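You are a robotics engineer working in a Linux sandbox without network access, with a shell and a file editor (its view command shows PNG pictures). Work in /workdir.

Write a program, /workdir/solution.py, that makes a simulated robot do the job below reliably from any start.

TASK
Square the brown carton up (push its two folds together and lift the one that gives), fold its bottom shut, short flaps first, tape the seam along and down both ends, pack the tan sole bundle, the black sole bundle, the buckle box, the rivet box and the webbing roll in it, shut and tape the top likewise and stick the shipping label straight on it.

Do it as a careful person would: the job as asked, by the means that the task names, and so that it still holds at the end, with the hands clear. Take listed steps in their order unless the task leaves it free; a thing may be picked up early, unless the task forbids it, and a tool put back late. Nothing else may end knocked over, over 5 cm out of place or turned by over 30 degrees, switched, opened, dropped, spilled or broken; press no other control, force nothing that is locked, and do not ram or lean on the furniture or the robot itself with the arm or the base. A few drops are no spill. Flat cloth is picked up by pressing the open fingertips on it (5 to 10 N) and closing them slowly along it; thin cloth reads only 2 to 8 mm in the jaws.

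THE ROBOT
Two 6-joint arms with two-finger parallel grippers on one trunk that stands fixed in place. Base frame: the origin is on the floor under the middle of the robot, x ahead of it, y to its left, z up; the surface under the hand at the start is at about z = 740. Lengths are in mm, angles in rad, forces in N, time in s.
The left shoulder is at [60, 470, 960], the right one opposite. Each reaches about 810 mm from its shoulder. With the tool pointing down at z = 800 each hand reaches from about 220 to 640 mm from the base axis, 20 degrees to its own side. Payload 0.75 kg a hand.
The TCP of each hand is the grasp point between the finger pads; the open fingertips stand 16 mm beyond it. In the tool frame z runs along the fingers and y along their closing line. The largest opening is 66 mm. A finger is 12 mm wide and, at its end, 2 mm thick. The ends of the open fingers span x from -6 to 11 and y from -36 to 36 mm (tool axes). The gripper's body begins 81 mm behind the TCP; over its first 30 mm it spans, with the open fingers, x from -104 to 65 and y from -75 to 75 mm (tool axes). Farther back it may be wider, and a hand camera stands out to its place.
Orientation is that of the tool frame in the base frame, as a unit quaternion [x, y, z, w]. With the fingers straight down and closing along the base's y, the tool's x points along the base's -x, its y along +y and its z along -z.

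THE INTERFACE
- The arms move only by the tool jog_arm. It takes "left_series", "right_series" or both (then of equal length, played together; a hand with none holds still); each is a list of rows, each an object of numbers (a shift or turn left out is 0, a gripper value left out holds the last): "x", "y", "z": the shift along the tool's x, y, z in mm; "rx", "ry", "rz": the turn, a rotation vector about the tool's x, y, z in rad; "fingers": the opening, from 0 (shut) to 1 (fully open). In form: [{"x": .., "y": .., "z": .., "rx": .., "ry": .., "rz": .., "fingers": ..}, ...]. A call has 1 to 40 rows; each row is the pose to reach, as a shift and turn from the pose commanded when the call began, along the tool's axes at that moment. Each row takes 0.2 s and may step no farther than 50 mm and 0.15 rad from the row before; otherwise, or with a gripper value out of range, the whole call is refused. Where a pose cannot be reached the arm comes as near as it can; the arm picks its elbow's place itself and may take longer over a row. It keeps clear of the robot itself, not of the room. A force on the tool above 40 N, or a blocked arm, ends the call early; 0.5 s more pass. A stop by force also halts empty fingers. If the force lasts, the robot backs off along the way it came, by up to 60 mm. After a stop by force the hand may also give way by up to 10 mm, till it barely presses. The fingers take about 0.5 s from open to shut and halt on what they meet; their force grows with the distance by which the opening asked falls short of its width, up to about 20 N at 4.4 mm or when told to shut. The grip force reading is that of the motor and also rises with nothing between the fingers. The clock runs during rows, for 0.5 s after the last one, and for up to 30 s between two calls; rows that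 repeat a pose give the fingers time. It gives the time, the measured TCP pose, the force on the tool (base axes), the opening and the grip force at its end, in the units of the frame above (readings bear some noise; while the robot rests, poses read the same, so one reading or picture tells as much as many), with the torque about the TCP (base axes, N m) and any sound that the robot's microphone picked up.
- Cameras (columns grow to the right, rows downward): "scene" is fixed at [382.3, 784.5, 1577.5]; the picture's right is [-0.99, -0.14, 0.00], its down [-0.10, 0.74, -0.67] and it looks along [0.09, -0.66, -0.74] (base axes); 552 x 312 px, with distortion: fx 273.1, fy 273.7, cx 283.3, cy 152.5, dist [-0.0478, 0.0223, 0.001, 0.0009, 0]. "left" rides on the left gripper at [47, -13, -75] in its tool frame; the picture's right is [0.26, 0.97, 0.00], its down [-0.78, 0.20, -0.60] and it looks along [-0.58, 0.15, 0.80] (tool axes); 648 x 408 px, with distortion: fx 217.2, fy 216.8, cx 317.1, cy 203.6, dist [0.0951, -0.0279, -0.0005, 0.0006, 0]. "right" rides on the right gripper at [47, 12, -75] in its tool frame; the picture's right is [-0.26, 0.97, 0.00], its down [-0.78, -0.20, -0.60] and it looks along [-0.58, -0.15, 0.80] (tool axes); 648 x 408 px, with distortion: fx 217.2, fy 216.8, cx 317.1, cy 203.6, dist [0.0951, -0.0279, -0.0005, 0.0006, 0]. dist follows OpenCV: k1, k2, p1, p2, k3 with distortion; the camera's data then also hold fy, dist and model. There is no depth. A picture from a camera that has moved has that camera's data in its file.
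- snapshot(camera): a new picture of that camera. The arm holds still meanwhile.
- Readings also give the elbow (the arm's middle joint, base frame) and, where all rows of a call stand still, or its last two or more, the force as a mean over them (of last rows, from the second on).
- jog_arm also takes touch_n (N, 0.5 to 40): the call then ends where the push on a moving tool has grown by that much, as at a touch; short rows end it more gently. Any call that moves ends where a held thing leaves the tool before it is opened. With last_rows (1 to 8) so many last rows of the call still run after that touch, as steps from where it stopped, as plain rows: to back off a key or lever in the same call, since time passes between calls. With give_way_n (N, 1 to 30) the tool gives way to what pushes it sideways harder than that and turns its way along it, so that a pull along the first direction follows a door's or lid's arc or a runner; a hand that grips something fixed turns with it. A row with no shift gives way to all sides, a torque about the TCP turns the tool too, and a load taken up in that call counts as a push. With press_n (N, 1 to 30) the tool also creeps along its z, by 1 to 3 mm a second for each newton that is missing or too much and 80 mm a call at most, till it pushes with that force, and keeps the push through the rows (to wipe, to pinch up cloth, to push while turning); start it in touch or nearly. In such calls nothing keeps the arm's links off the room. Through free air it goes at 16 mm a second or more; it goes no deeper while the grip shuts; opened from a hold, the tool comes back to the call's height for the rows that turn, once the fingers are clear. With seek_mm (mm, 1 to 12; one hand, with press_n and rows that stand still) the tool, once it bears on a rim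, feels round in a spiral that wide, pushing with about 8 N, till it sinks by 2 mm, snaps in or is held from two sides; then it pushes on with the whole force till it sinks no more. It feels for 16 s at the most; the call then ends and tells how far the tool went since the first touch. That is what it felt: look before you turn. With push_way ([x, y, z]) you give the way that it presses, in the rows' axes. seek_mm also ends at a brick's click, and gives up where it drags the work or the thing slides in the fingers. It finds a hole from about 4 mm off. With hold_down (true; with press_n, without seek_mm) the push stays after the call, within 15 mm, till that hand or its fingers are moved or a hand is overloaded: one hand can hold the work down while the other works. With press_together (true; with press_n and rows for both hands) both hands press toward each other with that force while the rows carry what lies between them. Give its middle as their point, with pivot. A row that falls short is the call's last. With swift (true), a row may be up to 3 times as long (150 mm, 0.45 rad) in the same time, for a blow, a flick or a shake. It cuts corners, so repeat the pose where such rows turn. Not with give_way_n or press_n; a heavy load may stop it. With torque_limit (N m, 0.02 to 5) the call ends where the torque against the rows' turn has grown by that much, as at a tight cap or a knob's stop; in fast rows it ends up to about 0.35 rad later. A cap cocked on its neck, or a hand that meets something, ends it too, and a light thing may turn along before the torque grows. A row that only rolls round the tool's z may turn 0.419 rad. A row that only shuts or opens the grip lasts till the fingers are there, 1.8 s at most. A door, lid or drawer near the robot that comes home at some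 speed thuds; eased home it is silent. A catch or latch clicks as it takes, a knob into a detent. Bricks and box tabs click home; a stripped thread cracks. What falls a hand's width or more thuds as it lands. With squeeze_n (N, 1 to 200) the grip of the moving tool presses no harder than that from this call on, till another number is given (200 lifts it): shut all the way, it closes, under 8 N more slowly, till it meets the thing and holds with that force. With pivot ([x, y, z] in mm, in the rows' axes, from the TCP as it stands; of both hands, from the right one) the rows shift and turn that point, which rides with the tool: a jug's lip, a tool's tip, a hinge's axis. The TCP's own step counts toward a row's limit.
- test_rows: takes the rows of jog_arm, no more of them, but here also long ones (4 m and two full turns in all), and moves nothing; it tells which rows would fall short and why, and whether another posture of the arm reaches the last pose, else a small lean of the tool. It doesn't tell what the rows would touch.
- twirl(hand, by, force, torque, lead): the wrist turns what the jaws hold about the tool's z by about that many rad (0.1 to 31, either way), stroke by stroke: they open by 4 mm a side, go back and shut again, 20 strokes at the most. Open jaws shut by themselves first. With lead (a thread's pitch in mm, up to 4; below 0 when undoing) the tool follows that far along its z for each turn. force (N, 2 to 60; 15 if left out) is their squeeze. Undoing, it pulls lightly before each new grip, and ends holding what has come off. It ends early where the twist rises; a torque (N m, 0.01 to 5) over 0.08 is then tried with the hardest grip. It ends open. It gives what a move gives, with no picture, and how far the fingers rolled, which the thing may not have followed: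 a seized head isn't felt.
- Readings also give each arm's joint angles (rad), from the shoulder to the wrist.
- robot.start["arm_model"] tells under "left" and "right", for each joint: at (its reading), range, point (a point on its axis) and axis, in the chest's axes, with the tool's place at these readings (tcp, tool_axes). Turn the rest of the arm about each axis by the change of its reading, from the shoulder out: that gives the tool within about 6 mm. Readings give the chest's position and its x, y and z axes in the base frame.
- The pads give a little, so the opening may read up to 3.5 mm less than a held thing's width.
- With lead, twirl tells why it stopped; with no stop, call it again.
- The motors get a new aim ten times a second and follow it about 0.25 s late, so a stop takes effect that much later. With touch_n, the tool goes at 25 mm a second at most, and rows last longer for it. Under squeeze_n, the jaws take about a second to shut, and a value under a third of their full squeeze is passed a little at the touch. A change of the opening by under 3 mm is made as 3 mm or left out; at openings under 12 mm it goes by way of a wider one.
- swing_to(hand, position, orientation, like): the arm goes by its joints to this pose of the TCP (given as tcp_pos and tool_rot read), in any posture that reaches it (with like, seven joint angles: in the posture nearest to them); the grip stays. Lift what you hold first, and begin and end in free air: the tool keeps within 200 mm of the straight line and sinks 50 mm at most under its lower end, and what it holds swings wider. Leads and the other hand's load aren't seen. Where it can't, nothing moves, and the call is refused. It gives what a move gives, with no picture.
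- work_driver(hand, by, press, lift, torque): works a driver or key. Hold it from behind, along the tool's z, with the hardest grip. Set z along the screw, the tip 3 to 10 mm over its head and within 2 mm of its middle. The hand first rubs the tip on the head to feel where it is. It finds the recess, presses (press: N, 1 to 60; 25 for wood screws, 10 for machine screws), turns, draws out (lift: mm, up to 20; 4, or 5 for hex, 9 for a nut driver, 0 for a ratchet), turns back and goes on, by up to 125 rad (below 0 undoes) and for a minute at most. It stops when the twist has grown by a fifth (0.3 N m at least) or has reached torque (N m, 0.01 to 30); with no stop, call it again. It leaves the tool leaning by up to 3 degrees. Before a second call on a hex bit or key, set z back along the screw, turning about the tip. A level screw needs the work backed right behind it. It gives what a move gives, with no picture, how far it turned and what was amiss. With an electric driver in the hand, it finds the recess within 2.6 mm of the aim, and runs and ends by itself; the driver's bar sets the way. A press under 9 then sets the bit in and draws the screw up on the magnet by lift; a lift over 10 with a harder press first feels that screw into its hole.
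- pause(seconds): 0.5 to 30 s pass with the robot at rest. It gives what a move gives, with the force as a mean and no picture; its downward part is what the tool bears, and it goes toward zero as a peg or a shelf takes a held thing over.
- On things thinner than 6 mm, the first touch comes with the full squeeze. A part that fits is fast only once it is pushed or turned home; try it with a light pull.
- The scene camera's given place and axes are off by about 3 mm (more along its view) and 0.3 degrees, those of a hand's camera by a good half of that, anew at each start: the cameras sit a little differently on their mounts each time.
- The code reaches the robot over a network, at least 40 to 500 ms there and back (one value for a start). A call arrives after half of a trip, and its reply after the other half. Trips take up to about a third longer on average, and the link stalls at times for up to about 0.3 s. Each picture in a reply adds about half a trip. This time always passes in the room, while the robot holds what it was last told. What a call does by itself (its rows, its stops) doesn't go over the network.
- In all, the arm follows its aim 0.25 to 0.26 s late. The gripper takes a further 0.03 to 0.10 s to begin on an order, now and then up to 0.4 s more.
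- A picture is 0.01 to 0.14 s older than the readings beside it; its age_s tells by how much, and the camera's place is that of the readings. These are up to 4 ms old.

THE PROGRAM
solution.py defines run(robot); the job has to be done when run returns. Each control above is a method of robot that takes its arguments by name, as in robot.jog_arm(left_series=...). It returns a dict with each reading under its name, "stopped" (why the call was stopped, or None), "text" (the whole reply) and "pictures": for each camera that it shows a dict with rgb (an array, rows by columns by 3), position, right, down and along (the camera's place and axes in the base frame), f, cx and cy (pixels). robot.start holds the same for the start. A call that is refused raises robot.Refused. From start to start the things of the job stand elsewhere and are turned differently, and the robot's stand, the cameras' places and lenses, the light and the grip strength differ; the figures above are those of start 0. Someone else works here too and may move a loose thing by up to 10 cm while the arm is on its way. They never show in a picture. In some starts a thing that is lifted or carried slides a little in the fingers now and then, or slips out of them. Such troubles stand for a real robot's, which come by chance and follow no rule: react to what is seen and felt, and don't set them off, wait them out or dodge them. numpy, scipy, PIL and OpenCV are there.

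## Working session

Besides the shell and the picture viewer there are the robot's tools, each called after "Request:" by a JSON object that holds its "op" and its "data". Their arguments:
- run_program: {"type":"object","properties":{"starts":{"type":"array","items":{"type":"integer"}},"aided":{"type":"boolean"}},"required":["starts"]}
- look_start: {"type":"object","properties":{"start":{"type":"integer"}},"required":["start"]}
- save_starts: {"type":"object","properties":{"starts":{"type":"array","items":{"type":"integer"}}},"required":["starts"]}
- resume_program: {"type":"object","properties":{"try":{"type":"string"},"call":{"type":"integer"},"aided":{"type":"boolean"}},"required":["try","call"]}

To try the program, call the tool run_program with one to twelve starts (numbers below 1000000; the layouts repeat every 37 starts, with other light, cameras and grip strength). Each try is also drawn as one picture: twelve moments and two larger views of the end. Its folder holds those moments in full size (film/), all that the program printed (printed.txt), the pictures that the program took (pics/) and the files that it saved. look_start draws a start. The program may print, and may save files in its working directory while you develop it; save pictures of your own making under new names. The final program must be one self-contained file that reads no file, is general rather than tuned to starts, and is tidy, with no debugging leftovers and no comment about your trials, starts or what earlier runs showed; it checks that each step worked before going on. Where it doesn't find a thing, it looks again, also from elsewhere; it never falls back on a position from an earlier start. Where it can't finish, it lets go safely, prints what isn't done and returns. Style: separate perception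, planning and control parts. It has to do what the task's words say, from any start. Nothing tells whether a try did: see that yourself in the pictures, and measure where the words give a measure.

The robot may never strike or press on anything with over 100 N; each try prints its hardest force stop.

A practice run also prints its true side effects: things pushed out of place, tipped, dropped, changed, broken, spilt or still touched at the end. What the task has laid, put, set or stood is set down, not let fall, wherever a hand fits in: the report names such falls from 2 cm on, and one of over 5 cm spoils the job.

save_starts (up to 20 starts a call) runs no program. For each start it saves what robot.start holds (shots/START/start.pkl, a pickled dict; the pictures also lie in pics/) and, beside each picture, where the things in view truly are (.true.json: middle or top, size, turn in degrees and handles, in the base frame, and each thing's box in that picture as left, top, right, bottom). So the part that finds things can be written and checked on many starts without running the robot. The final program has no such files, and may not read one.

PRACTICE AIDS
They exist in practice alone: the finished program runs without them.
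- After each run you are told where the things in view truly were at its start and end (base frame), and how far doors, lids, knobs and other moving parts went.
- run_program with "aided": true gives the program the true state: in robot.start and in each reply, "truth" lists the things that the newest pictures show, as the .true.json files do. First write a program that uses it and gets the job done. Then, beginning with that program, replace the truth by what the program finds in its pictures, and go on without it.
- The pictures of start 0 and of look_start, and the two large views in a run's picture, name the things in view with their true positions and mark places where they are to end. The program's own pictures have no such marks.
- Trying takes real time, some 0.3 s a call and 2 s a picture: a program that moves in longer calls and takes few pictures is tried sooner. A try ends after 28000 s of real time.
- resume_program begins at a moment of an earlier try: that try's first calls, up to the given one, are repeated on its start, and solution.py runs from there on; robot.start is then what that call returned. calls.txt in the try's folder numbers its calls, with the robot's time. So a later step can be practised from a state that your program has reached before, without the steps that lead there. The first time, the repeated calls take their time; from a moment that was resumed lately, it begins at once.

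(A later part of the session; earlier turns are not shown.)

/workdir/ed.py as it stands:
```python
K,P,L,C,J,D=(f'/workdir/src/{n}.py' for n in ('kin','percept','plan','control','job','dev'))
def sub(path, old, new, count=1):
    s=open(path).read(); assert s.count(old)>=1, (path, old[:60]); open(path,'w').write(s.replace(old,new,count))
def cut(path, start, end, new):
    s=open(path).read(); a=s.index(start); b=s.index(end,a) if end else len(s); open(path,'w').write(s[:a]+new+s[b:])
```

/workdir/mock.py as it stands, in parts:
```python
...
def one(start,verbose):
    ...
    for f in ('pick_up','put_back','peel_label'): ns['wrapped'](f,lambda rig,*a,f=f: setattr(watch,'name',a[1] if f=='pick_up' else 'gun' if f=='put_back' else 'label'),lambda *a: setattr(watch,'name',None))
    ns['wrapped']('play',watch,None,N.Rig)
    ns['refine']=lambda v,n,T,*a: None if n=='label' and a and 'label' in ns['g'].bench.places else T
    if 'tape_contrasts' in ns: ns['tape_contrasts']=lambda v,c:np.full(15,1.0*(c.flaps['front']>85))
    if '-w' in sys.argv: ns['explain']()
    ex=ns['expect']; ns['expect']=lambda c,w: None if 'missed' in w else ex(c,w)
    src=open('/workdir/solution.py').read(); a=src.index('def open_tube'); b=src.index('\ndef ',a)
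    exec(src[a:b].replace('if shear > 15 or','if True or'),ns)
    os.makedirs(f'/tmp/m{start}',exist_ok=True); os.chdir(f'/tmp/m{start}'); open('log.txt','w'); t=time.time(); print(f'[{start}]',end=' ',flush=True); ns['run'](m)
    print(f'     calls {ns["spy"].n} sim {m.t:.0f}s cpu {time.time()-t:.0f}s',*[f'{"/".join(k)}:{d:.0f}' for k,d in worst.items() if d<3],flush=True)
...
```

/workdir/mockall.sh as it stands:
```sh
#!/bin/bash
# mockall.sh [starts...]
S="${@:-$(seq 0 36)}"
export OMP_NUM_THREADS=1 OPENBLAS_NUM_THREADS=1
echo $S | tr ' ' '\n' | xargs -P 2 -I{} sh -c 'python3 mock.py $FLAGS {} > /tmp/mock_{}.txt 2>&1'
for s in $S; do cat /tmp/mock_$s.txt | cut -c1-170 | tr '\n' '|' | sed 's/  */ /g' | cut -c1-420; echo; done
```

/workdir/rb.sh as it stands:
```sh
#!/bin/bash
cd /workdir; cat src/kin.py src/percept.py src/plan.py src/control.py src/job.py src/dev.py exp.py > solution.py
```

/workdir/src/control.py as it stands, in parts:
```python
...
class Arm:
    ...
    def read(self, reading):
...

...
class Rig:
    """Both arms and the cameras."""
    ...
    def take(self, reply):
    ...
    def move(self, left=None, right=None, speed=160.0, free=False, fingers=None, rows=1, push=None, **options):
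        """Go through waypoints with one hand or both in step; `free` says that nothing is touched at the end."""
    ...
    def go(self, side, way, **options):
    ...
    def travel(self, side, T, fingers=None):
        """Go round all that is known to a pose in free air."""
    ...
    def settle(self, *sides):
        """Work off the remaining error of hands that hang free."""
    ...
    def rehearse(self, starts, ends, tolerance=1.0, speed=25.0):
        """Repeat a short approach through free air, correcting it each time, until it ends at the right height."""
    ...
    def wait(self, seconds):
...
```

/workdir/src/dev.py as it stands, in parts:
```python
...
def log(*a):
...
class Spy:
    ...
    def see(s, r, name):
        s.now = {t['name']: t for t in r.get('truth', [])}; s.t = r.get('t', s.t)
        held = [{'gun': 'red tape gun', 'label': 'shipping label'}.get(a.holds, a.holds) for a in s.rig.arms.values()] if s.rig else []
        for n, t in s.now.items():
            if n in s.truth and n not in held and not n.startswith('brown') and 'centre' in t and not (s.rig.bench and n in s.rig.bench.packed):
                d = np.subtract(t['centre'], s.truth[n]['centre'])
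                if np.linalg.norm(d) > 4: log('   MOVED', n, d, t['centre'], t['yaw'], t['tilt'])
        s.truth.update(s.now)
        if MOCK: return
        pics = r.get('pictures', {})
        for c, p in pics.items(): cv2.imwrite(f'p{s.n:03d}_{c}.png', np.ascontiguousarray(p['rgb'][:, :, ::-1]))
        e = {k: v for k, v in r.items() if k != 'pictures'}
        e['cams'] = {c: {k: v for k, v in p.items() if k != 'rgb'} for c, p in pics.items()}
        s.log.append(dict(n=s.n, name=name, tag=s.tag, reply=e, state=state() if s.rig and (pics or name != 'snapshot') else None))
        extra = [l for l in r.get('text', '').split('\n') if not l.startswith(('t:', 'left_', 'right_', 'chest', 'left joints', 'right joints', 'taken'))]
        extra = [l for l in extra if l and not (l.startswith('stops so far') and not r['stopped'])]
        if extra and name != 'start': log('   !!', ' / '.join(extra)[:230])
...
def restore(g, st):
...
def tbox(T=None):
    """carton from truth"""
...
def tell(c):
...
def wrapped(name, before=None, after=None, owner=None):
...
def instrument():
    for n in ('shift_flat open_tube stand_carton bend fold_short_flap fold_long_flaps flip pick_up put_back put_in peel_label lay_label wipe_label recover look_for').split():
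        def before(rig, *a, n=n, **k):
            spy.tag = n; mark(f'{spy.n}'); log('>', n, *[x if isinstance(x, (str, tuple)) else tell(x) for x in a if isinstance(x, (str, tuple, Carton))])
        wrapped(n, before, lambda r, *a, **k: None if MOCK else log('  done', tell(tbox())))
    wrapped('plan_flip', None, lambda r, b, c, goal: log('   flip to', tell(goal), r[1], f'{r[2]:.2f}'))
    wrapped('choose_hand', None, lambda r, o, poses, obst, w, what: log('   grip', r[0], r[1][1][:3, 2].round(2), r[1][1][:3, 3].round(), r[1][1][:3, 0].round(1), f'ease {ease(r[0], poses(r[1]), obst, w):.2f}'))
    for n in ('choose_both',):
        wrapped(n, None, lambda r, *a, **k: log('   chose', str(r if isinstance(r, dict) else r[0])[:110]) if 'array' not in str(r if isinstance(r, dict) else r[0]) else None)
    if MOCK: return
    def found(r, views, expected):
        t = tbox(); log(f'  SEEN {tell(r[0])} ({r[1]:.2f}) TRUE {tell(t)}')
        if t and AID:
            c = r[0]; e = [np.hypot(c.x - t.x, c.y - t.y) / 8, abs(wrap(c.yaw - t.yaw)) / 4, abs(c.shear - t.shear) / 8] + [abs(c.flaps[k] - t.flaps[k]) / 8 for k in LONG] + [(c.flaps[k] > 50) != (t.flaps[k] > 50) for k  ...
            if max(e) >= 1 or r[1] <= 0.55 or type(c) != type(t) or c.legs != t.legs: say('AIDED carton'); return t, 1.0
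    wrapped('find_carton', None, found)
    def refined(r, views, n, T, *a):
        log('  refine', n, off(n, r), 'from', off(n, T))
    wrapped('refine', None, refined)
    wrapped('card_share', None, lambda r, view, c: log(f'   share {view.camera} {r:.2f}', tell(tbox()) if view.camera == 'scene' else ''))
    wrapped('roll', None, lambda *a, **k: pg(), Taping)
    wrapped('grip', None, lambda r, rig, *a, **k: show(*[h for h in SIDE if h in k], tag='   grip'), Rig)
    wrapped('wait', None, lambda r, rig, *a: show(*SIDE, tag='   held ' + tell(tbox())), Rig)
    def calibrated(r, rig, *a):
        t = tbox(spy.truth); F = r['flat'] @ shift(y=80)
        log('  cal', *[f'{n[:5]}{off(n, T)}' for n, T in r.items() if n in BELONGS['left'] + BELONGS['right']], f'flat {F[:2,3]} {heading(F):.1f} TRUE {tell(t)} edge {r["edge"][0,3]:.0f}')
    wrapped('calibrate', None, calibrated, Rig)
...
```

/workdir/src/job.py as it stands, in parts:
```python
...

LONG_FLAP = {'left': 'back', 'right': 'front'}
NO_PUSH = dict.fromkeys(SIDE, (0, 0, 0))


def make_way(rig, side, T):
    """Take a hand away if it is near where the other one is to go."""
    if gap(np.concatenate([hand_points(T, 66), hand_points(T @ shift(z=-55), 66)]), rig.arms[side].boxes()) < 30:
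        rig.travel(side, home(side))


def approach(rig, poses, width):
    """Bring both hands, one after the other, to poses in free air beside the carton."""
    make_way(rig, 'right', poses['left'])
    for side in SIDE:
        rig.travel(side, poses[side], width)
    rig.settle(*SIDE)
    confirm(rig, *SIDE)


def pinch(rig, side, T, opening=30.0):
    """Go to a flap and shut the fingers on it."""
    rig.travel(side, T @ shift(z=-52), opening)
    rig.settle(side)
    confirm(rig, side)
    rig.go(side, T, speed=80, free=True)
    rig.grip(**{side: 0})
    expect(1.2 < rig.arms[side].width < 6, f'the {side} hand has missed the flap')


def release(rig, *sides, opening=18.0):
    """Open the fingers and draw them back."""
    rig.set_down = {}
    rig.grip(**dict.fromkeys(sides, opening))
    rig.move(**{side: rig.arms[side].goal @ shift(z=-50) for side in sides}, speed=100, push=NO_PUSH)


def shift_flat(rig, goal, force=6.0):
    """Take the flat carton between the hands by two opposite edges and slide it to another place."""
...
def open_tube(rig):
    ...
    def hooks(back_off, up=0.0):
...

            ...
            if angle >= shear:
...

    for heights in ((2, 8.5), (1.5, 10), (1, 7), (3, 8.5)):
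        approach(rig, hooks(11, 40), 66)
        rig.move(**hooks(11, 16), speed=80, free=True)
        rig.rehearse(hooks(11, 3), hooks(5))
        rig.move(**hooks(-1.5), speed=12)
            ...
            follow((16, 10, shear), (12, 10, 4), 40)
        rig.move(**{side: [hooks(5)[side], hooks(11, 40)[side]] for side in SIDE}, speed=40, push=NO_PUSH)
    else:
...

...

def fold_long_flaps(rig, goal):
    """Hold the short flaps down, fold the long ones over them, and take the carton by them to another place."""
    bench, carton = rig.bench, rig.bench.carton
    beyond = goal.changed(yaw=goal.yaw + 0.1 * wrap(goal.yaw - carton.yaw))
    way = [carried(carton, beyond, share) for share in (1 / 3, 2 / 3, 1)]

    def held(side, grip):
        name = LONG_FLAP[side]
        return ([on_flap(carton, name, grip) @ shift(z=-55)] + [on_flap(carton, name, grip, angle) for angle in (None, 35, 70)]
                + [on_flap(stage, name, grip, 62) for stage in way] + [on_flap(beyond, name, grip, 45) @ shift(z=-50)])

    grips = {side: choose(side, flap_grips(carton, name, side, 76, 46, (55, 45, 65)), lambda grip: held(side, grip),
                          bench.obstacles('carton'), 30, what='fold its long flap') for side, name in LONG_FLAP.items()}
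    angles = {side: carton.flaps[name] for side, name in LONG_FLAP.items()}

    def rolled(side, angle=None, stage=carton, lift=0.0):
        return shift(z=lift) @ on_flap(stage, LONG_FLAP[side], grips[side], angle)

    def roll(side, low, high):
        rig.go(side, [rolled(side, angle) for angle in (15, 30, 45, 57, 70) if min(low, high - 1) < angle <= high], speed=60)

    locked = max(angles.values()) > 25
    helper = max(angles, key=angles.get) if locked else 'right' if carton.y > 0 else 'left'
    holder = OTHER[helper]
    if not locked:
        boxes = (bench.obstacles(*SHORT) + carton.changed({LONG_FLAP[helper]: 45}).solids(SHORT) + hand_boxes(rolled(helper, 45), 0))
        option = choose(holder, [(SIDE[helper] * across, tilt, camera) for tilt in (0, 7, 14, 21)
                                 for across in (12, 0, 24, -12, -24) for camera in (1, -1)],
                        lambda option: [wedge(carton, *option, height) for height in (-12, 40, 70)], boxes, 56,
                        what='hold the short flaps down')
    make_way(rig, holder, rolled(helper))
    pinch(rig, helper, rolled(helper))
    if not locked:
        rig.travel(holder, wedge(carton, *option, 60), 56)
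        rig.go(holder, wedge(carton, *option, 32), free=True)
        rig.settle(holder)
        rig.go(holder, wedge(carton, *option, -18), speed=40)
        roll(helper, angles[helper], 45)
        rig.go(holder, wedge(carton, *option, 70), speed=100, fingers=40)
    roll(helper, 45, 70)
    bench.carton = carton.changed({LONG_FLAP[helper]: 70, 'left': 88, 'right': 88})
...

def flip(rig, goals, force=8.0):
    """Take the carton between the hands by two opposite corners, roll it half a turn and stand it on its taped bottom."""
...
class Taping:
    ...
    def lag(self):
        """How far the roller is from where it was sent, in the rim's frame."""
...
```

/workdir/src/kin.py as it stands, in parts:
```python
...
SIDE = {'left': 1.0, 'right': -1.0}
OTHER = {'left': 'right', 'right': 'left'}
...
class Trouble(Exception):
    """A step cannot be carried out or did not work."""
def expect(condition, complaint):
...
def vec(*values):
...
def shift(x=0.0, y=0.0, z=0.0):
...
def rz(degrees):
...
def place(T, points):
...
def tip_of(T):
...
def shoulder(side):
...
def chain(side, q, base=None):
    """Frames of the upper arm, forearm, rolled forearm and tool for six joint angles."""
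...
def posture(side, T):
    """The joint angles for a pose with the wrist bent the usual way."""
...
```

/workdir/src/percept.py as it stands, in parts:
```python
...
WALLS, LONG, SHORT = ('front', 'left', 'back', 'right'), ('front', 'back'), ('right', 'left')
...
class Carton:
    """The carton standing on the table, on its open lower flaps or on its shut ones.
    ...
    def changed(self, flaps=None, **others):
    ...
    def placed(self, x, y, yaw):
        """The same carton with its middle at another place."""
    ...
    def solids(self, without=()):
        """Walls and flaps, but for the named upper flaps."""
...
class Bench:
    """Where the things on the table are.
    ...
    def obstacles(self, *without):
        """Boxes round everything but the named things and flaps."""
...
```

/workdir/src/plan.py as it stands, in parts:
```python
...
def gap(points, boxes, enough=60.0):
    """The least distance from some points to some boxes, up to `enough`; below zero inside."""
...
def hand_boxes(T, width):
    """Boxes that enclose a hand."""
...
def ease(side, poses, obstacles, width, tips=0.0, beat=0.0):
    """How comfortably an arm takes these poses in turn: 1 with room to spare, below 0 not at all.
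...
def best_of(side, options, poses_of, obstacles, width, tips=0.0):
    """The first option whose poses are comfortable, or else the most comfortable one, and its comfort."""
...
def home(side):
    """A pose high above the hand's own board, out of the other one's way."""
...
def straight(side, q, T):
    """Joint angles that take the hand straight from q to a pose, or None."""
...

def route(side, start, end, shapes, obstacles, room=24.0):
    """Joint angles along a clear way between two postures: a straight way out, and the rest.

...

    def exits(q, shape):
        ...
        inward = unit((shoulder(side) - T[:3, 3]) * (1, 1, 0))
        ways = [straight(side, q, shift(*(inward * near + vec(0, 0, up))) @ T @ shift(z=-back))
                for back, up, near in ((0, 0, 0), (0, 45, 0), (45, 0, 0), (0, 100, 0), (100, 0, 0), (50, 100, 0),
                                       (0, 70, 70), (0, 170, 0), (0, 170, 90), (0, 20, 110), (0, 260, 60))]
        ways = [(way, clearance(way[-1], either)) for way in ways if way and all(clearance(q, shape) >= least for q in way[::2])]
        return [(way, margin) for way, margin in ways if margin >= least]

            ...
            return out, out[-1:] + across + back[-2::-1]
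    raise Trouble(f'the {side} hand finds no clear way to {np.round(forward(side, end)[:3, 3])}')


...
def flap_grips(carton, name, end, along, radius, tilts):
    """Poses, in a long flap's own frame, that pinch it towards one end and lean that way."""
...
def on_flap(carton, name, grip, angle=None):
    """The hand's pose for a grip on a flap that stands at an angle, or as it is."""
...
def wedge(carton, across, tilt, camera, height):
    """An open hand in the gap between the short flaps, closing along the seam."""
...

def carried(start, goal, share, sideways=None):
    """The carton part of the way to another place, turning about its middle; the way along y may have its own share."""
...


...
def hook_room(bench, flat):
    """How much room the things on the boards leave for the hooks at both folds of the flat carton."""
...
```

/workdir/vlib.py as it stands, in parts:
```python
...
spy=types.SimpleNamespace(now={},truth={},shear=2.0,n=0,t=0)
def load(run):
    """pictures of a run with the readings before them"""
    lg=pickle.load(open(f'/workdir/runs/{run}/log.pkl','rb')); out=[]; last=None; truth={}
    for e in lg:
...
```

```bash
cd /workdir && python3 mock.py -w -n 2 2>&1 | cut -c1-150 | head -12; python3 mock.py -w -n 13 2>&1 | cut -c1-150 | head -12;  python3 mock.py -w -n 18 2>&1 | cut -c1-150 | head -8; grep -h "> fold_long" /tmp/m2/log.txt /tmp/m13/log.txt; sed -n 95,198p src/kin.py
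```

```text
[2] 81 Trouble: the left hand has no room to fold its long flap
 option [[  0.    1.    0.    0. ] [  0.6  -0.    0.8 -89.1] [  0.
  l0 st471 [30. 20. 89. 60. 53. 91.] gap 60 box0 [650.   0. 690.] hand pt [-16.  15. -72.]
  l1 st486 [34. 27. 85. 62. 48. 92.] gap 60 box0 [650.   0. 690.] hand pt [-16.  15. -72.]
  l2 st407 [ 43.  17. 107. 101.  20.  26.] gap 60 box0 [650.   0. 690.] hand pt [-16.  15. -72.]
  l3 st355 [ 50.  22. 120. 174.  41. -70.] gap 60 box0 [650.   0. 690.] hand pt [-16.  15. -72.]
  l4 st405 [ 38.  26. 107. 122.  40. -26.] gap 60 box0 [650.   0. 690.] hand pt [-16.  15. -72.]
  l5 st472 [32. 35. 89. 94. 55. -8.] gap 60 box0 [650.   0. 690.] hand pt [-16.  15. -72.]
  l6 st547 [30. 49. 62. 79. 73.  5.] gap 60 box0 [650.   0. 690.] hand pt [-16.  15. -72.]
  l7 st579 [27. 52. 46. 67. 84. 34.] gap 60 box0 [650.   0. 690.] hand pt [-16.  15. -72.]
86 GAVE UP folding the bottom shut
     calls 88 sim 209s cpu 4s open_tube/r/tan s:-0
[13] 343 Trouble: the left hand has no room to fold its long flap
 option [[  0.    1.    0.    0. ] [  0.6  -0.    0.8 -89.1] [  0.
  l0 st471 [28. 30. 89. 67. 52. 83.] gap 60 box0 [650.   0. 690.] hand pt [-16.  15. -72.]
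  l1 st489 [33. 37. 84. 69. 48. 83.] gap 60 box0 [650.   0. 690.] hand pt [-16.  15. -72.]
  l2 st403 [ 42.  28. 108. 126.  26.  -1.] gap 60 box0 [650.   0. 690.] hand pt [-16.  15. -72.]
  l3 st366 [ 49.  36. 117. 174.  52. -70.] gap 41 box9 [367. 248. 778.] hand pt [-105.   30. -152.]
  l4 st410 [ 38.  37. 106. 130.  47. -38.] gap 34 box7 [489. 272. 778.] hand pt [-105.   30. -143.]
  l5 st475 [ 32.  45.  88. 100.  57. -19.] gap 35 box8 [574. 223. 778.] hand pt [-105.   30. -143.]
  l6 st547 [30. 58. 62. 82. 72. -3.] gap 57 box14 [407. -47. 796.] hand pt [ 4. 15. 16.]
  l7 st570 [27. 57. 51. 68. 80. 24.] gap 60 box0 [650.   0. 690.] hand pt [-16.  15. -72.]
348 GAVE UP shutting the top
     calls 350 sim 815s cpu 19s open_tube/l/gun:-0
[18] 99 Trouble: the left hand has no room to hold the short flaps down
 option (12.0, 21, -1)
  l0 st558 [  60.   41.   57.  -19.   72. -117.] gap -1 box17 [337.   7. 961.] hand pt [-34. -30. -92.]
  l1 st574 [  60.   40.   48.  -18.   81. -120.] gap -1 box27 [365.   7. 949.] hand pt [ -8. -35.  -3.]
  l2 st586 [  60.   41.   41.  -18.   87. -122.] gap 13 box27 [365.   7. 949.] hand pt [-6. 30. 16.]
104 GAVE UP folding the bottom shut
     calls 106 sim 244s cpu 5s
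  81  196s  0.1m > fold_long_flaps L 385,-18 h45.0 sh88 f60 l60 b60 r60
 101  230s  0.1m > fold_long_flaps L 385,-18 h45.0 sh88 f60 l60 b60 r60
 343  802s  0.3m > fold_long_flaps U 385,-18 h45.0 sh88 f60 l60 b60 r60
def as_six(T):
    return np.r_[T[:3, 3], Rotation.from_matrix(T[:3, :3]).as_rotvec()]


def heading(T):
    return float(np.degrees(np.arctan2(T[1, 0], T[0, 0])))


def turned(T, degrees):
    """A pose turned about the vertical through its origin."""
    return frame(rz(degrees)[:3, :3] @ T[:3, :3], T[:3, 3])


def tool(point, fingers, camera, back=TIP):
    """The tool pose with the fingertips at a point, pointing along `fingers`, camera side towards `camera`."""
    z = unit(fingers)
    x = unit(np.asarray(camera, float) - z * np.dot(camera, z))
    return frame(np.column_stack([x, np.cross(z, x), z]), np.asarray(point, float) - back * z)


def tip_of(T):
    return T[:3, 3] + TIP * T[:3, 2]


def stand(side, error=np.zeros(5)):
    """An arm's frame at its shoulder, given how far it is shifted and tilted from the place that the readings assume."""
    return shift(60, 470 * SIDE[side], 960) @ shift(*error[:3]) @ rx(error[3]) @ ry(error[4])


STANDS = {side: stand(side) for side in SIDE}


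def shoulder(side):
    return STANDS[side][:3, 3]


def chain(side, q, base=None):
    """Frames of the upper arm, forearm, rolled forearm and tool for six joint angles."""
    s, d = -SIDE[side], np.degrees(q)
    upper = (STANDS[side] if base is None else base) @ rz(s * d[0]) @ ry(d[1] + np.degrees(ELBOW_OFFSET))
    fore = upper @ shift(z=UPPER_ARM) @ ry(d[2] - np.degrees(ELBOW_OFFSET))
    wrist = fore @ shift(z=FOREARM) @ rz(s * d[3])
    return upper, fore, wrist, wrist @ ry(d[4]) @ rz(s * d[5]) @ shift(z=HAND)


def forward(side, q, base=None):
    return chain(side, q, base)[3]


def inverse(side, T):
    """Both wrist solutions (elbow up) for a tool pose; none when it is out of reach."""
    s, T = -SIDE[side], inv(STANDS[side]) @ T
    w = T[:3, 3] - T[:3, 2] * HAND
    reach = np.linalg.norm(w)
    if not 120 < reach < REACH:
        return []
    c = (reach ** 2 - UPPER_ARM ** 2 - FOREARM ** 2) / (2 * UPPER_ARM * FOREARM)
    bend = np.arccos(c)
    upper = np.arctan2(np.hypot(w[0], w[1]), w[2]) - np.arctan2(FOREARM * np.sin(bend), UPPER_ARM + FOREARM * c)
    waist = np.arctan2(w[1], w[0])
    M = (rz(np.degrees(waist)) @ ry(np.degrees(upper + bend))).T @ frame(T[:3, :3], 0)
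    pitch = np.arccos(np.clip(M[2, 2], -1, 1))
    return [vec(s * waist, upper - ELBOW_OFFSET, bend + ELBOW_OFFSET, s * np.arctan2(k * M[1, 2], k * M[0, 2]),
                k * pitch, s * np.arctan2(k * M[2, 1], -k * M[2, 0])) for k in (1, -1)]


def nearest_posture(side, T, q):
    """The joint angles for a pose that follow on from q without a jump, or None."""
    found = [q + wrap(a - q, 2 * np.pi) for a in inverse(side, T)]
    return min(found, key=lambda a: np.abs(a - q).sum()) if found else None


def joint_margin(q):
    return float(min((q - JOINT_RANGE[:, 0]).min(), (JOINT_RANGE[:, 1] - q).min()))


def posture(side, T):
    """The joint angles for a pose with the wrist bent the usual way."""
    found = inverse(side, T)
    if not found or joint_margin(found[0]) < 0.03:
        raise Trouble(f'the {side} arm cannot reach {np.round(T[:3, 3])}')
    return found[0]


def joint_axes(side, q):
    """Axis and a point of each joint, the link frames, for six joint angles."""
    upper, fore, wrist, hand = links = chain(side, q)
    s = -SIDE[side]
    axes = np.array([vec(0, 0, s), upper[:3, 1], upper[:3, 1], s * fore[:3, 2], wrist[:3, 1], s * hand[:3, 2]])
    return axes, np.array([T[:3, 3] for T in (upper, upper, fore, wrist, wrist, wrist)]), links


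def gravity_levers(side, q):
    """For each joint, the gravity torque of a unit lever along the upper arm, forearm, tool z and tool x."""
    axes, _, (upper, fore, _, hand) = joint_axes(side, q)
    along = np.array([upper[:3, 2], fore[:3, 2], hand[:3, 2], hand[:3, 0]])
    levers = axes @ np.cross(along, vec(0, 0, -1)).T
    levers[2:, 0] = levers[3:, 1] = 0
    return levers


def between(A, B, share, about=TIP):
    """A pose part of the way from A to B, with the point `about` mm beyond the TCP going straight."""
    A, B = A @ shift(z=about), B @ shift(z=about)
```

```bash
cd /workdir && cat > t4.py <<'E'
from vlib import *
Ls=pickle.load(open('layouts.pkl','rb'))
b=Bench(Ls[13])
for legs in (True,False):
  for c in (Carton(380,-45,90,88,legs),Carton(385,-20,97,88,legs),Carton(380,20,96,88,legs),Carton(355,-45,100,88,legs),Carton(420,-45,96,88,legs),Carton(380,-60,84,88,legs)):
    b.carton=c; goal=c.placed(max(385,c.x),-18,40); way=[carried(c,goal,k) for k in (1/3,2/3,1)]
    out=[]
    for side,name in LONG_FLAP.items():
        def held(grip): return ([on_flap(c,name,grip)@shift(z=-55)]+[on_flap(c,name,grip,a) for a in (None,18,35,52,70)]+[on_flap(s,name,grip,62) for s in way]+[on_flap(goal,name,grip,45)@shift(z=-50)])
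        out.append(side[0]+' '+' '.join('/'.join(f'{max(-.9,ease(side,held(g),b.obstacles("carton"),30,0,-9)):.1f}' for g in flap_grips(c,name,side,76,46,(t,))) for t in (35,45,55,65,75,85)))
    print(tell(c)[:20],*out)
E
python3 t4.py
```

```text
L 380,-45 h90.0 sh88 l -0.9/-0.9 -0.9/-0.9 -0.9/0.4 -0.9/-0.9 -0.9/-0.9 -0.9/-0.9 r 1.0/1.0 1.0/1.0 1.0/1.0 -0.9/-0.9 -0.9/-0.9 -0.9/-0.9
L 385,-20 h97.0 sh88 l -0.9/-0.9 -0.9/-0.9 -0.9/-0.5 -0.9/-0.9 -0.9/-0.9 -0.9/-0.9 r 0.9/0.9 1.0/1.0 1.0/1.0 -0.9/-0.9 -0.9/-0.9 -0.9/-0.9
L 380,20 h96.0 sh88  l -0.9/-0.9 -0.9/-0.9 -0.9/0.1 -0.9/-0.9 -0.9/-0.9 -0.9/-0.9 r 1.0/1.0 1.0/1.0 1.0/1.0 -0.9/-0.9 -0.9/-0.9 -0.9/-0.9
L 355,-45 h100.0 sh8 l -0.9/-0.9 -0.9/-0.9 -0.9/-0.9 -0.9/-0.9 -0.9/-0.9 -0.9/-0.9 r 0.9/0.9 1.0/1.0 1.0/1.0 -0.9/-0.9 -0.9/-0.9 -0.9/-0.9
L 420,-45 h96.0 sh88 l -0.9/-0.9 -0.9/-0.9 -0.9/-0.9 -0.9/-0.9 -0.9/-0.9 -0.9/-0.9 r 0.6/0.6 1.0/1.0 1.0/1.0 -0.6/-0.6 -0.9/-0.9 -0.9/-0.9
L 380,-60 h84.0 sh88 l -0.9/-0.9 -0.9/-0.3 -0.9/0.8 -0.9/-0.9 -0.9/-0.9 -0.9/-0.9 r 1.0/1.0 1.0/1.0 1.0/1.0 -0.9/-0.9 -0.9/-0.9 -0.9/-0.9
U 380,-45 h90.0 sh88 l -0.9/-0.9 -0.9/-0.9 -0.9/0.2 -0.9/-0.9 -0.9/-0.9 -0.9/-0.9 r 1.0/1.0 1.0/1.0 0.4/-0.4 -0.9/-0.9 -0.9/-0.9 -0.9/-0.9
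U 385,-20 h97.0 sh88 l -0.9/-0.9 -0.9/-0.9 -0.9/-0.5 -0.9/-0.9 -0.9/-0.9 -0.9/-0.9 r 0.6/0.6 1.0/1.0 0.4/-0.4 -0.9/-0.9 -0.9/-0.9 -0.9/-0.9
U 380,20 h96.0 sh88  l -0.9/-0.9 -0.9/-0.9 -0.9/-0.0 -0.9/-0.9 -0.9/-0.9 -0.9/-0.9 r 0.4/0.4 0.8/0.8 0.4/-0.4 -0.9/-0.9 -0.9/-0.9 -0.9/-0.9
U 355,-45 h100.0 sh8 l -0.9/-0.9 -0.9/-0.9 -0.9/-0.9 -0.9/-0.9 -0.9/-0.9 -0.9/-0.9 r 1.0/1.0 1.0/1.0 0.4/-0.4 -0.9/-0.9 -0.9/-0.9 -0.9/-0.9
U 420,-45 h96.0 sh88 l -0.9/-0.9 -0.9/-0.9 -0.9/-0.9 -0.9/-0.9 -0.9/-0.9 -0.9/-0.9 r 0.4/0.4 0.8/0.8 1.0/1.0 -0.6/-0.6 -0.9/-0.9 -0.9/-0.9
U 380,-60 h84.0 sh88 l -0.9/-0.9 -0.9/-0.4 -0.9/0.7 -0.9/-0.9 -0.9/-0.9 -0.9/-0.9 r 1.0/1.0 1.0/1.0 0.4/-0.4 -0.9/-0.9 -0.9/-0.9 -0.9/-0.9
```

```bash
cd /workdir && sed -i "s/for side,name in LONG_FLAP.items():/for side,name in (('left','front'),('right','back')):/; s/(35,45,55,65,75,85)/(25,35,45,55,65,75)/" t4.py && python3 t4.py
```

```text
L 380,-45 h90.0 sh88 l -0.9/-0.9 -0.9/-0.9 -0.9/-0.9 -0.9/-0.9 -0.9/-0.9 -0.9/-0.9 r 0.8/-0.9 -0.9/-0.9 -0.9/-0.9 -0.9/-0.9 -0.9/-0.9 -0.9/-0.9
L 385,-20 h97.0 sh88 l -0.9/-0.9 -0.9/-0.9 -0.9/-0.9 -0.9/-0.9 -0.9/-0.9 -0.9/-0.9 r 0.3/-0.9 -0.9/-0.9 -0.9/-0.9 -0.9/-0.9 -0.9/-0.9 -0.9/-0.9
L 380,20 h96.0 sh88  l -0.9/-0.9 -0.9/-0.9 -0.9/-0.9 -0.9/-0.9 -0.9/-0.9 -0.9/-0.9 r 0.7/-0.9 -0.9/-0.9 -0.9/-0.9 -0.9/-0.9 -0.9/-0.9 -0.9/-0.9
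L 355,-45 h100.0 sh8 l -0.9/-0.9 -0.9/-0.9 -0.9/-0.9 -0.9/-0.9 -0.9/-0.9 -0.9/-0.9 r 0.2/-0.9 -0.9/-0.9 -0.9/-0.9 -0.9/-0.9 -0.9/-0.9 -0.9/-0.9
L 420,-45 h96.0 sh88 l -0.9/-0.9 -0.9/-0.9 -0.9/-0.9 -0.9/-0.9 -0.9/-0.9 -0.9/-0.9 r 0.0/-0.9 -0.9/-0.9 -0.9/-0.9 -0.9/-0.9 -0.9/-0.9 -0.9/-0.9
L 380,-60 h84.0 sh88 l -0.9/-0.9 -0.9/-0.9 -0.9/-0.9 -0.9/-0.9 -0.9/-0.9 -0.9/-0.9 r 1.0/-0.9 0.5/-0.9 -0.9/-0.9 -0.9/-0.9 -0.9/-0.9 -0.9/-0.9
U 380,-45 h90.0 sh88 l -0.9/-0.9 -0.9/-0.9 -0.9/-0.9 -0.9/-0.9 -0.9/-0.9 -0.9/-0.9 r 0.3/-0.9 -0.9/-0.9 -0.9/-0.9 -0.9/-0.9 -0.9/-0.9 -0.9/-0.9
U 385,-20 h97.0 sh88 l -0.9/-0.9 -0.9/-0.9 -0.9/-0.9 -0.9/-0.9 -0.9/-0.9 -0.9/-0.9 r 0.5/-0.9 -0.9/-0.9 -0.9/-0.9 -0.9/-0.9 -0.9/-0.9 -0.9/-0.9
U 380,20 h96.0 sh88  l -0.9/-0.9 -0.9/-0.9 -0.9/-0.9 -0.9/-0.9 -0.9/-0.9 -0.9/-0.9 r 0.6/-0.9 -0.9/-0.9 -0.9/-0.9 -0.9/-0.9 -0.9/-0.9 -0.9/-0.9
U 355,-45 h100.0 sh8 l -0.9/-0.9 -0.9/-0.9 -0.9/-0.9 -0.9/-0.9 -0.9/-0.9 -0.9/-0.9 r -0.9/-0.9 -0.9/-0.9 -0.9/-0.9 -0.9/-0.9 -0.9/-0.9 -0.9/-0.9
U 420,-45 h96.0 sh88 l -0.9/-0.9 -0.9/-0.9 -0.9/-0.9 -0.9/-0.9 -0.9/-0.9 -0.9/-0.9 r -0.9/-0.9 -0.9/-0.9 -0.9/-0.9 -0.9/-0.9 -0.9/-0.9 -0.9/-0.9
U 380,-60 h84.0 sh88 l -0.9/-0.9 -0.9/-0.9 -0.9/-0.9 -0.9/-0.9 -0.9/-0.9 -0.9/-0.9 r 0.4/-0.9 -0.9/-0.9 -0.9/-0.9 -0.9/-0.9 -0.9/-0.9 -0.9/-0.9
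```

```bash
cd /workdir && cat > t4.py <<'E'
from vlib import *
Ls=pickle.load(open('layouts.pkl','rb'))
b=Bench(Ls[13]); b.places={}; b.feeder=None
for legs in (True,False):
  for c in (Carton(380,-45,90,88,legs),Carton(385,-20,97,88,legs),Carton(380,20,96,88,legs),Carton(355,-45,100,88,legs),Carton(420,-45,96,88,legs),Carton(380,-60,84,88,legs)):
    out=[]
    for top,gy,along in ((70,-18,76),(65,-18,76),(65,5,76),(65,5,60)):
        b.carton=c; goal=c.placed(max(385,c.x),gy,40); way=[carried(c,goal,k) for k in (1/3,2/3,1)]
        side,name='left','back'
        def held(grip): return ([on_flap(c,name,grip)@shift(z=-55)]+[on_flap(c,name,grip,a) for a in (None,18,35,52,top)]+[on_flap(s,name,grip,62) for s in way]+[on_flap(goal,name,grip,48)@shift(z=-38)])
        out.append(' '.join(f'{max(-.9,ease(side,held(flap_grips(c,name,side,along,46,(t,))[1]),b.obstacles("carton"),30,0,-9)):4.1f}' for t in (50,55,59,63,67,72))+' |')
    print(tell(c)[:16],*out)
E
python3 t4.py; grep -h -B1 "> fold_long" runs/073_start*/log.txt | grep -o "TRUE.*"
```

```text
L 380,-45 h90.0  -0.4  0.4  0.6 -0.9 -0.9 -0.9 | -0.2  0.7  0.6 -0.9 -0.9 -0.9 | -0.2  0.7  1.0  0.4 -0.9 -0.9 | -0.4  0.5  1.0  0.8  0.1 -0.9 |
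L 385,-20 h97.0  -0.9 -0.5  0.1 -0.9 -0.9 -0.9 | -0.9 -0.3  0.3 -0.9 -0.9 -0.9 | -0.9 -0.3  0.3  0.4 -0.9 -0.9 | -0.9 -0.5  0.2  0.8  0.1 -0.9 |
L 380,20 h96.0 s -0.7  0.1  0.6 -0.9 -0.9 -0.9 | -0.5  0.3  0.6 -0.9 -0.9 -0.9 | -0.5  0.3  0.9  0.4 -0.9 -0.9 | -0.7  0.1  0.7  0.8  0.1 -0.9 |
L 355,-45 h100.0 -0.9 -0.9 -0.9 -0.9 -0.9 -0.9 | -0.9 -0.9 -0.9 -0.9 -0.9 -0.9 | -0.9 -0.9 -0.9 -0.3 -0.9 -0.9 | -0.9 -0.9 -0.9 -0.4  0.1 -0.9 |
L 420,-45 h96.0  -0.9 -0.9 -0.9 -0.9 -0.9 -0.9 | -0.8 -0.9 -0.9 -0.9 -0.9 -0.9 | -0.8  0.1 -0.9 -0.9 -0.9 -0.9 | -0.9 -0.0 -0.9 -0.9 -0.9 -0.9 |
L 380,-60 h84.0   0.6  1.0  0.6 -0.9 -0.9 -0.9 |  0.9  1.0  0.6 -0.9 -0.9 -0.9 |  0.9  1.0  1.0  0.4 -0.9 -0.9 |  0.8  1.0  1.0  0.8  0.1 -0.9 |
U 380,-45 h90.0  -0.4  0.2  0.4 -0.1 -0.9 -0.9 | -0.3  0.4  0.4 -0.1 -0.9 -0.9 | -0.3  0.4  0.6  0.2 -0.9 -0.9 | -0.4  0.3  0.7  0.4 -0.1 -0.9 |
U 385,-20 h97.0  -0.9 -0.5  0.0 -0.1 -0.9 -0.9 | -0.9 -0.4  0.2 -0.1 -0.9 -0.9 | -0.9 -0.4  0.2  0.2 -0.9 -0.9 | -0.9 -0.5  0.1  0.4 -0.1 -0.9 |
U 380,20 h96.0 s -0.7 -0.0  0.4 -0.1 -0.9 -0.9 | -0.5  0.1  0.4 -0.1 -0.9 -0.9 | -0.5  0.1  0.6  0.2 -0.9 -0.9 | -0.7 -0.0  0.5  0.4 -0.1 -0.9 |
U 355,-45 h100.0 -0.9 -0.9 -0.9 -0.5 -0.9 -0.9 | -0.9 -0.9 -0.8 -0.3 -0.9 -0.9 | -0.9 -0.9 -0.8 -0.3 -0.9 -0.9 | -0.9 -0.9 -0.9 -0.4 -0.1 -0.9 |
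U 420,-45 h96.0  -0.9 -0.9 -0.9 -0.9 -0.9 -0.9 | -0.8 -0.9 -0.9 -0.9 -0.9 -0.9 | -0.8 -0.0 -0.9 -0.9 -0.9 -0.9 | -0.9 -0.2 -0.0 -0.9 -0.9 -0.9 |
U 380,-60 h84.0   0.3  0.7  0.4 -0.1 -0.9 -0.9 |  0.6  0.7  0.4 -0.1 -0.9 -0.9 |  0.6  0.8  0.6  0.2 -0.9 -0.9 |  0.4  0.9  0.7  0.4 -0.1 -0.9 |
TRUE U 385,-49 h90.8 sh91 f-5 l77 b-5 r77
TRUE U 355,5 h88.6 sh90 f-5 l78 b-4 r77
```

```bash
cd /workdir && cat > tr.py <<'E'
"""tr.py RUN from to: true carton and hand lags per call"""
from vlib import *
run,a,b=sys.argv[1],int(sys.argv[2]),int(sys.argv[3]); truth={}
for e in pickle.load(open(f'/workdir/runs/{run}/log.pkl','rb')):
    r=e['reply']; spy.now={t['name']:t for t in r.get('truth',[])}; spy.truth.update(spy.now)
    if a<=e['n']<=b and e['name']!='snapshot' and e['state']:
        g=Rig(types.SimpleNamespace(start=r)); restore(g,e['state']); g.take(r)
        print(e['n'],*[f'{h[0]}{tip_of(A.pose).round().astype(int)}{A.lag.round().astype(int)}F{A.force.round().astype(int)}w{A.width:.0f}'.replace('  ',' ').replace('[ ','[') for h,A in g.arms.items() if h[0] in (sys.argv[4:] or ['lr'])[0]],tell(tbox()))
E
python3 tr.py 073_start1 183 190; python3 tr.py 073_start1 520 528
```

```text
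183 l[426 56 937][1 2 1]F[1 -1 3]w3 r[345 -101 940][-1 2 3]F[-6 0 1]w3 L 385,-22 h89.9 sh91 f67 l89 b70 r89
184 l[429 57 948][1 2 -4]F[0 0 0]w3 r[343 -101 954][0 2 1]F[1 1 0]w3 L 384,-22 h90.2 sh91 f59 l88 b62 r88 tilt2 up8
185 l[471 11 953][1 2 0]F[-5 3 1]w3 r[298 -42 954][-2 2 1]F[3 4 0]w3 L 384,-15 h46.1 sh90 f59 l88 b61 r88 tilt1 up10
186 l[475  6 953][0 2 1]F[-6 4 0]w3 r[295 -39 953][-1 1 1]F[0 -2 0]w2 L 385,-16 h45.8 sh90 f48 l87 b48 r87
187 l[475  6 953][1 1 1]F[-6 4 0]w19 r[295 -39 954][-1 2 2]F[0 0 -3]w19 L 385,-16 h46.2 sh90 f39 l86 b40 r86
188 l[489 50 967][1 2 -4]F[8 -4 -1]w19 r[282 -83 972][0 1 1]F[3 3 -2]w18 L 383,-18 h50.2 sh90 f36 l86 b40 r86
189 l[439  97 1040][2 0 -1]F[5 -2 0]w19 r[281 -83 973][0 1 2]F[3 4 -3]w18 L 383,-18 h50.2 sh90 f36 l86 b40 r86
190 l[422 213 1023][1 1 -1]F[6 -1 0]w66 r[281 -83 973][0 1 2]F[1 3 -2]w18 L 383,-18 h50.2 sh90 f36 l86 b40 r86
520 l[423 30 859][0 0 0]F[1 -1 2]w2 r[346 -127 861][-2 1 3]F[-5 -2 4]w3 U 384,-50 h91.6 sh91 f67 l89 b70 r89
521 l[423 30 859][0 0 0]F[3 -1 4]w2 r[347 -127 861][-2 1 3]F[-6 -2 2]w3 U 384,-50 h91.7 sh91 f67 l89 b70 r89
522 l[426 31 870][0 0 -4]F[2 -3 -1]w3 r[344 -127 875][-2 0 0]F[3 2 0]w3 U 383,-50 h91.7 sh91 f58 l88 b62 r88 tilt2 up7
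523 l[471 10 876][2 2 2]F[-7 4 -1]w3 r[298 -42 876][-2 2 2]F[2 4 0]w3 U 384,-16 h45.7 sh91 f59 l88 b61 r88 tilt1 up10
524 l[476  6 873][2 2 0]F[-4 4 2]w2 r[295 -40 874][-1 0 0]F[-1 -1 0]w3 U 385,-18 h45.9 sh91 f47 l88 b48 r88
525 l[475  4 873][1 1 0]F[-2 1 1]w19 r[296 -38 875][0 2 1]F[-1 -2 -2]w19 U 385,-18 h45.9 sh91 f38 l87 b41 r87
526 l[496 49 882][1 2 -6]F[7 -3 -2]w18 r[283 -82 894][1 2 1]F[2 3 -3]w19 U 382,-19 h51.6 sh91 f31 l87 b37 r86
527 l[445 93 955][1 -1 -3]F[6 -3 -2]w18 r[282 -82 894][0 1 2]F[3 1 -2]w19 U 382,-19 h51.6 sh91 f31 l87 b37 r86
528 l[422 210 944][1 -1 -2]F[4 0 -2]w66 r[282 -82 895][0 2 3]F[1 2 -2]w19 U 382,-19 h51.6 sh91 f31 l87 b37 r86
```

```bash
cd /workdir && python3 - <<'E'
from ed import *
cut(J,"def fold_long_flaps","def flip(",'''def fold_long_flaps(rig, goal):
    """Hold the short flaps down, fold the long ones over them, and take the carton by them to another place."""
    bench, carton = rig.bench, rig.bench.carton
    way = [carried(carton, goal, share) for share in (1 / 3, 2 / 3, 1)]
    first, grips, angles, wedging = plan_long_flaps(bench, way)
    second = OTHER[first]

    def rolled(side, angle=None, stage=carton, lift=0.0):
        return shift(z=lift) @ on_flap(stage, LONG_FLAP[side], grips[side], angle)

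    def roll(side, start, end, stage=carton):
        rig.go(side, [rolled(side, angle, stage) for angle in np.linspace(start, end, int(abs(end - start) / 15) + 2)[1:]], speed=60)

    make_way(rig, second, rolled(first))
    pinch(rig, first, rolled(first))
    if wedging:
        rig.travel(second, wedge(carton, *wedging, 60), 56)
        rig.go(second, wedge(carton, *wedging, 32), free=True)
        rig.settle(second)
        rig.go(second, wedge(carton, *wedging, -18), speed=40)
        roll(first, carton.flaps[LONG_FLAP[first]], 45)
        rig.go(second, wedge(carton, *wedging, 70), speed=100, fingers=40)
    roll(first, 45, angles[first])
    bench.carton = carton.changed({LONG_FLAP[first]: angles[first], 'left': 85, 'right': 85})
    pinch(rig, second, rolled(second))
    roll(second, carton.flaps[LONG_FLAP[second]], angles[second])
    rig.set_down = {side: rolled(side, angles[side]) for side in SIDE}
    rig.move(**{side: rolled(side, angles[side], lift=10) for side in SIDE}, speed=40,
             push=dict.fromkeys(SIDE, (0, 0, 0.5 if carton.legs else 3.0)))
    rig.move(**{side: [rolled(side, angles[side], stage, 10) for stage in way] for side in SIDE}, speed=100)
    rig.set_down, bench.carton = {}, goal.changed({'front': 37, 'back': 37, 'left': 85, 'right': 85})
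    rig.move(**{side: rolled(side, angles[side], goal) for side in SIDE}, speed=40, push=NO_PUSH)
    for side in SIDE:
        roll(side, angles[side], 70, goal)
    rig.wait(2)
    for side, angle in (('left', 46), ('right', 38)):
        roll(side, 70, angle, goal)
        release(rig, side, opening=22, back=40)


''')
sub(J,"def release(rig, *sides, opening=18.0):","def release(rig, *sides, opening=18.0, back=50.0):")
sub(J,"rig.arms[side].goal @ shift(z=-50) for side in sides}, speed=100","rig.arms[side].goal @ shift(z=-back) for side in sides}, speed=100")
sub(J,"LONG_FLAP = {'left': 'back', 'right': 'front'}\n","")
sub(L,"def carried(start",'''LONG_FLAP = {'left': 'back', 'right': 'front'}


def plan_long_flaps(bench, way):
    """How to fold the long flaps and carry the carton by them along a way.

    Gives the hand that begins, both grips, the flaps' angles while carrying, and how the other hand holds the short flaps."""
    carton, goal = bench.carton, way[-1]

    def held(side, grip, angle):
        name = LONG_FLAP[side]
        return ([on_flap(carton, name, grip) @ shift(z=-55)]
                + [on_flap(carton, name, grip, passed) for passed in np.linspace(carton.flaps[name], angle, 4)]
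                + [on_flap(stage, name, grip, angle) for stage in way]
                + [on_flap(goal, name, grip, 70), on_flap(goal, name, grip, 46) @ shift(z=-40)])

    def plan(first):
        angles = {'left': max(48, carton.flaps['back']), 'right': 68 if first == 'right' else max(15, carton.flaps['front'])}
        found = {side: best_of(side, flap_grips(carton, name, side, 76, 46, (55, 50, 45, 60, 40, 35)),
                               lambda grip: held(side, grip, angles[side]), bench.obstacles('carton'), 30)
                 for side, name in LONG_FLAP.items()}
        grips, comfort = {side: found[side][0] for side in SIDE}, min(found[side][1] for side in SIDE)
        if not comfort or carton.flaps[LONG_FLAP[first]] > 25:
            return (first, grips, angles, None), 2 * comfort
        boxes = (bench.obstacles(*SHORT) + carton.changed({LONG_FLAP[first]: 45}).solids(SHORT)
                 + hand_boxes(on_flap(carton, LONG_FLAP[first], grips[first], 45), 0))
        wedging, room = best_of(OTHER[first], [(SIDE[first] * across, tilt, camera) for tilt in (0, 7, 14, 21)
                                               for across in (12, 0, 24, -12, -24) for camera in (1, -1)],
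                                lambda option: [wedge(carton, *option, height) for height in (-12, 40, 70)], boxes, 56)
        return (first, grips, angles, wedging), min(comfort, room)

    best, comfort = max(map(plan, SIDE), key=lambda found: found[1])
    expect(comfort > 0, 'the hands have no room to fold the long flaps')
    return best


def carried(start''')
sub(J,"    for heights in ((2, 8.5), (1.5, 10), (1, 7), (3, 8.5)):\n        approach(rig, hooks(11, 40), 66)\n        rig.move(**hooks(11, 16), speed=80, free=True)\n        rig.rehearse(hooks(11, 3), hooks(5))",
"    wide = np.clip(hook_room(rig.bench, tube), 7, 13)\n    for heights in ((2, 8.5), (1.5, 10), (1, 7), (3, 8.5)):\n        approach(rig, hooks(wide, 40), 66)\n        rig.move(**hooks(wide, 16), speed=80, free=True)\n        rig.rehearse(hooks(wide, 3), hooks(wide - 6 if wide < 11 else 5))")
sub(J,"hooks(wide - 6 if wide < 11 else 5)","hooks(5)")
sub(J,"hooks(11, 40)[side]]","hooks(wide, 40)[side]]")
sub(D,"    for n in ('choose_both',):","""    wrapped('plan_long_flaps', None, lambda r, *a: log('   longs', r[0], [round(np.degrees(np.arcsin(abs(G[1, 2])))) for G in r[1].values()], r[3]))
    for n in ('choose_both',):""")
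E
./rb.sh; cat > t5.py <<'E'
import sys; sys.argv=['x','-n']
src=open('/workdir/mock.py').read().replace("    os.makedirs(","    hook(ns,N)\n    os.makedirs(")
exec(src)
def hook(ns,N):
    f=ns['route']
    def r(side,start,end,shapes,obst,room=24.):
        try: return f(side,start,end,shapes,obst,room)
        except N.Trouble:
            print('start',np.degrees(start).round(),'end',np.degrees(end).round(),N.tell(ns['g'].bench.carton))
            for nm,q in (('start',start),('end',end),('home',N.posture(side,N.home(side))),('via2',N.posture(side,N.shift(-40,-130,90)@N.home(side)))):
                _,fore,_,hand=N.chain(side,q); P=N.place(hand,shapes[0]); gs=[N.gap(P,[b]) for b in obst]; j=int(np.argmin(gs))
                print(nm,'gap',round(gs[j]),'box',j,len(obst),obst[j].mean(0).round(),'fore',round(N.gap(N.place(fore,N.FOREARM_SKIN),obst)))
            raise
    ns['route']=r
for s in (0,11,19): one(s,False)
E
python3 t5.py
```

```text
[0] start [ 28.  10. 138. -91.  14. -68.] end [ 82.  37.  52. -44.  55.  57.] L 373,-14 h51.0 sh88 f90 l90 b90 r90
start gap 25 box 11 32 [559. 502. 784.] fore 60
end gap 15 box 31 32 [ 321. -208. 1126.] fore 60
home gap 60 box 0 32 [649.   1. 690.] fore 60
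via2 gap 60 box 0 32 [649.   1. 690.] fore 60
152 Trouble: the left hand finds no clear way to [ 257. -155. 1059.]
162 GAVE UP taping the bottom
     calls 164 sim 371s cpu 9s
[11] start [ 41.  10. 138. -81.  22. -65.] end [ 82.  40.  46. -42.  56.  55.] L 378,-23 h51.2 sh88 f90 l90 b90 r90
start gap 25 box 11 32 [517. 457. 784.] fore 60
end gap 11 box 31 32 [ 325. -215. 1127.] fore 60
home gap 60 box 0 32 [600.   0. 690.] fore 60
via2 gap 60 box 0 32 [600.   0. 690.] fore 60
153 Trouble: the left hand finds no clear way to [ 263. -165. 1059.]
163 GAVE UP taping the bottom
     calls 165 sim 373s cpu 9s open_tube/l/gun:-1
[19] start [ 55.  19. 123. -62.  32. -74.] end [ 82.  36.  52. -42.  53.  55.] L 379,-21 h48.9 sh88 f90 l90 b90 r90
start gap 24 box 11 32 [512. 354. 784.] fore 60
end gap 19 box 31 32 [ 322. -215. 1128.] fore 60
home gap 60 box 0 32 [600.   0. 690.] fore 60
via2 gap 60 box 0 32 [600.   0. 690.] fore 60
152 Trouble: the left hand finds no clear way to [ 258. -158. 1059.]
162 GAVE UP taping the bottom
     calls 164 sim 369s cpu 10s shift_flat/r/tan s:1 open_tube/l/gun:-2
```

```bash
cd /workdir && python3 - <<'E'
from ed import *
sub(L,'''        ways = [straight(side, q, shift(*(inward * near + vec(0, 0, up))) @ T @ shift(z=-back))
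                for back, up, near in ((0, 0, 0), (0, 45, 0), (45, 0, 0), (0, 100, 0), (100, 0, 0), (50, 100, 0),
                                       (0, 70, 70), (0, 170, 0), (0, 170, 90), (0, 20, 110), (0, 260, 60))]
''','''        ways = [straight(side, q, shift(*(place(rz(swerve), inward) * near + vec(0, 0, up))) @ T @ shift(z=-back))
                for back, up, near in EXITS for swerve in (swerves if near else (0,))]
''')
sub(L,'''def route(side, start, end, shapes, obstacles, room=24.0):''','''# Straight ways out of a tight place: back along the fingers, up, and towards the shoulder.
EXITS = ((0, 0, 0), (0, 45, 0), (45, 0, 0), (0, 100, 0), (100, 0, 0), (50, 100, 0), (0, 70, 70), (0, 170, 0), (0, 170, 90),
         (0, 20, 110), (0, 260, 60))


def route(side, start, end, shapes, obstacles, room=24.0, swerves=(0,)):''')
sub(L,'''    raise Trouble(f'the {side} hand finds no clear way''','''    if len(swerves) == 1:
        return route(side, start, end, shapes, obstacles, 16.0, (0, 45, -45, 90, -90))
    raise Trouble(f'the {side} hand finds no clear way''')
E
./rb.sh; (FLAGS=-n ./mockall.sh > v/mock.txt; cat v/mock.txt | sed 's/ calls.*cpu//; s/open_tube/ot/g; s/shift_flat/sf/g' | cut -c1-200 | grep -E "Trouble|Error|:-[3-9]")
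```

```text
[7] 465 finished| 27s sf/r/tan s:1 ot/l/gun:-3 ot/r/tan s:1|
[14] 249 Trouble: the hand has no room to take the black sole bundle|254 GAVE UP packing the goods| 23s ot/l/gun:-1|
[18] 99 Trouble: the hands have no room to fold the long flaps|104 GAVE UP folding the bottom shut| 5s|
[28] 456 finished| 29s ot/r/tan s:-6|
[29] 462 finished| 25s ot/l/gun:-4 ot/r/tan s:-0|
[34] 480 finished| 28s sf/r/tan s:-1 ot/l/gun:0 ot/r/tan s:-3|
[35] 476 finished| 29s sf/l/gun:3 sf/r/tan s:3 ot/l/gun:2 ot/r/tan s:-3|
```

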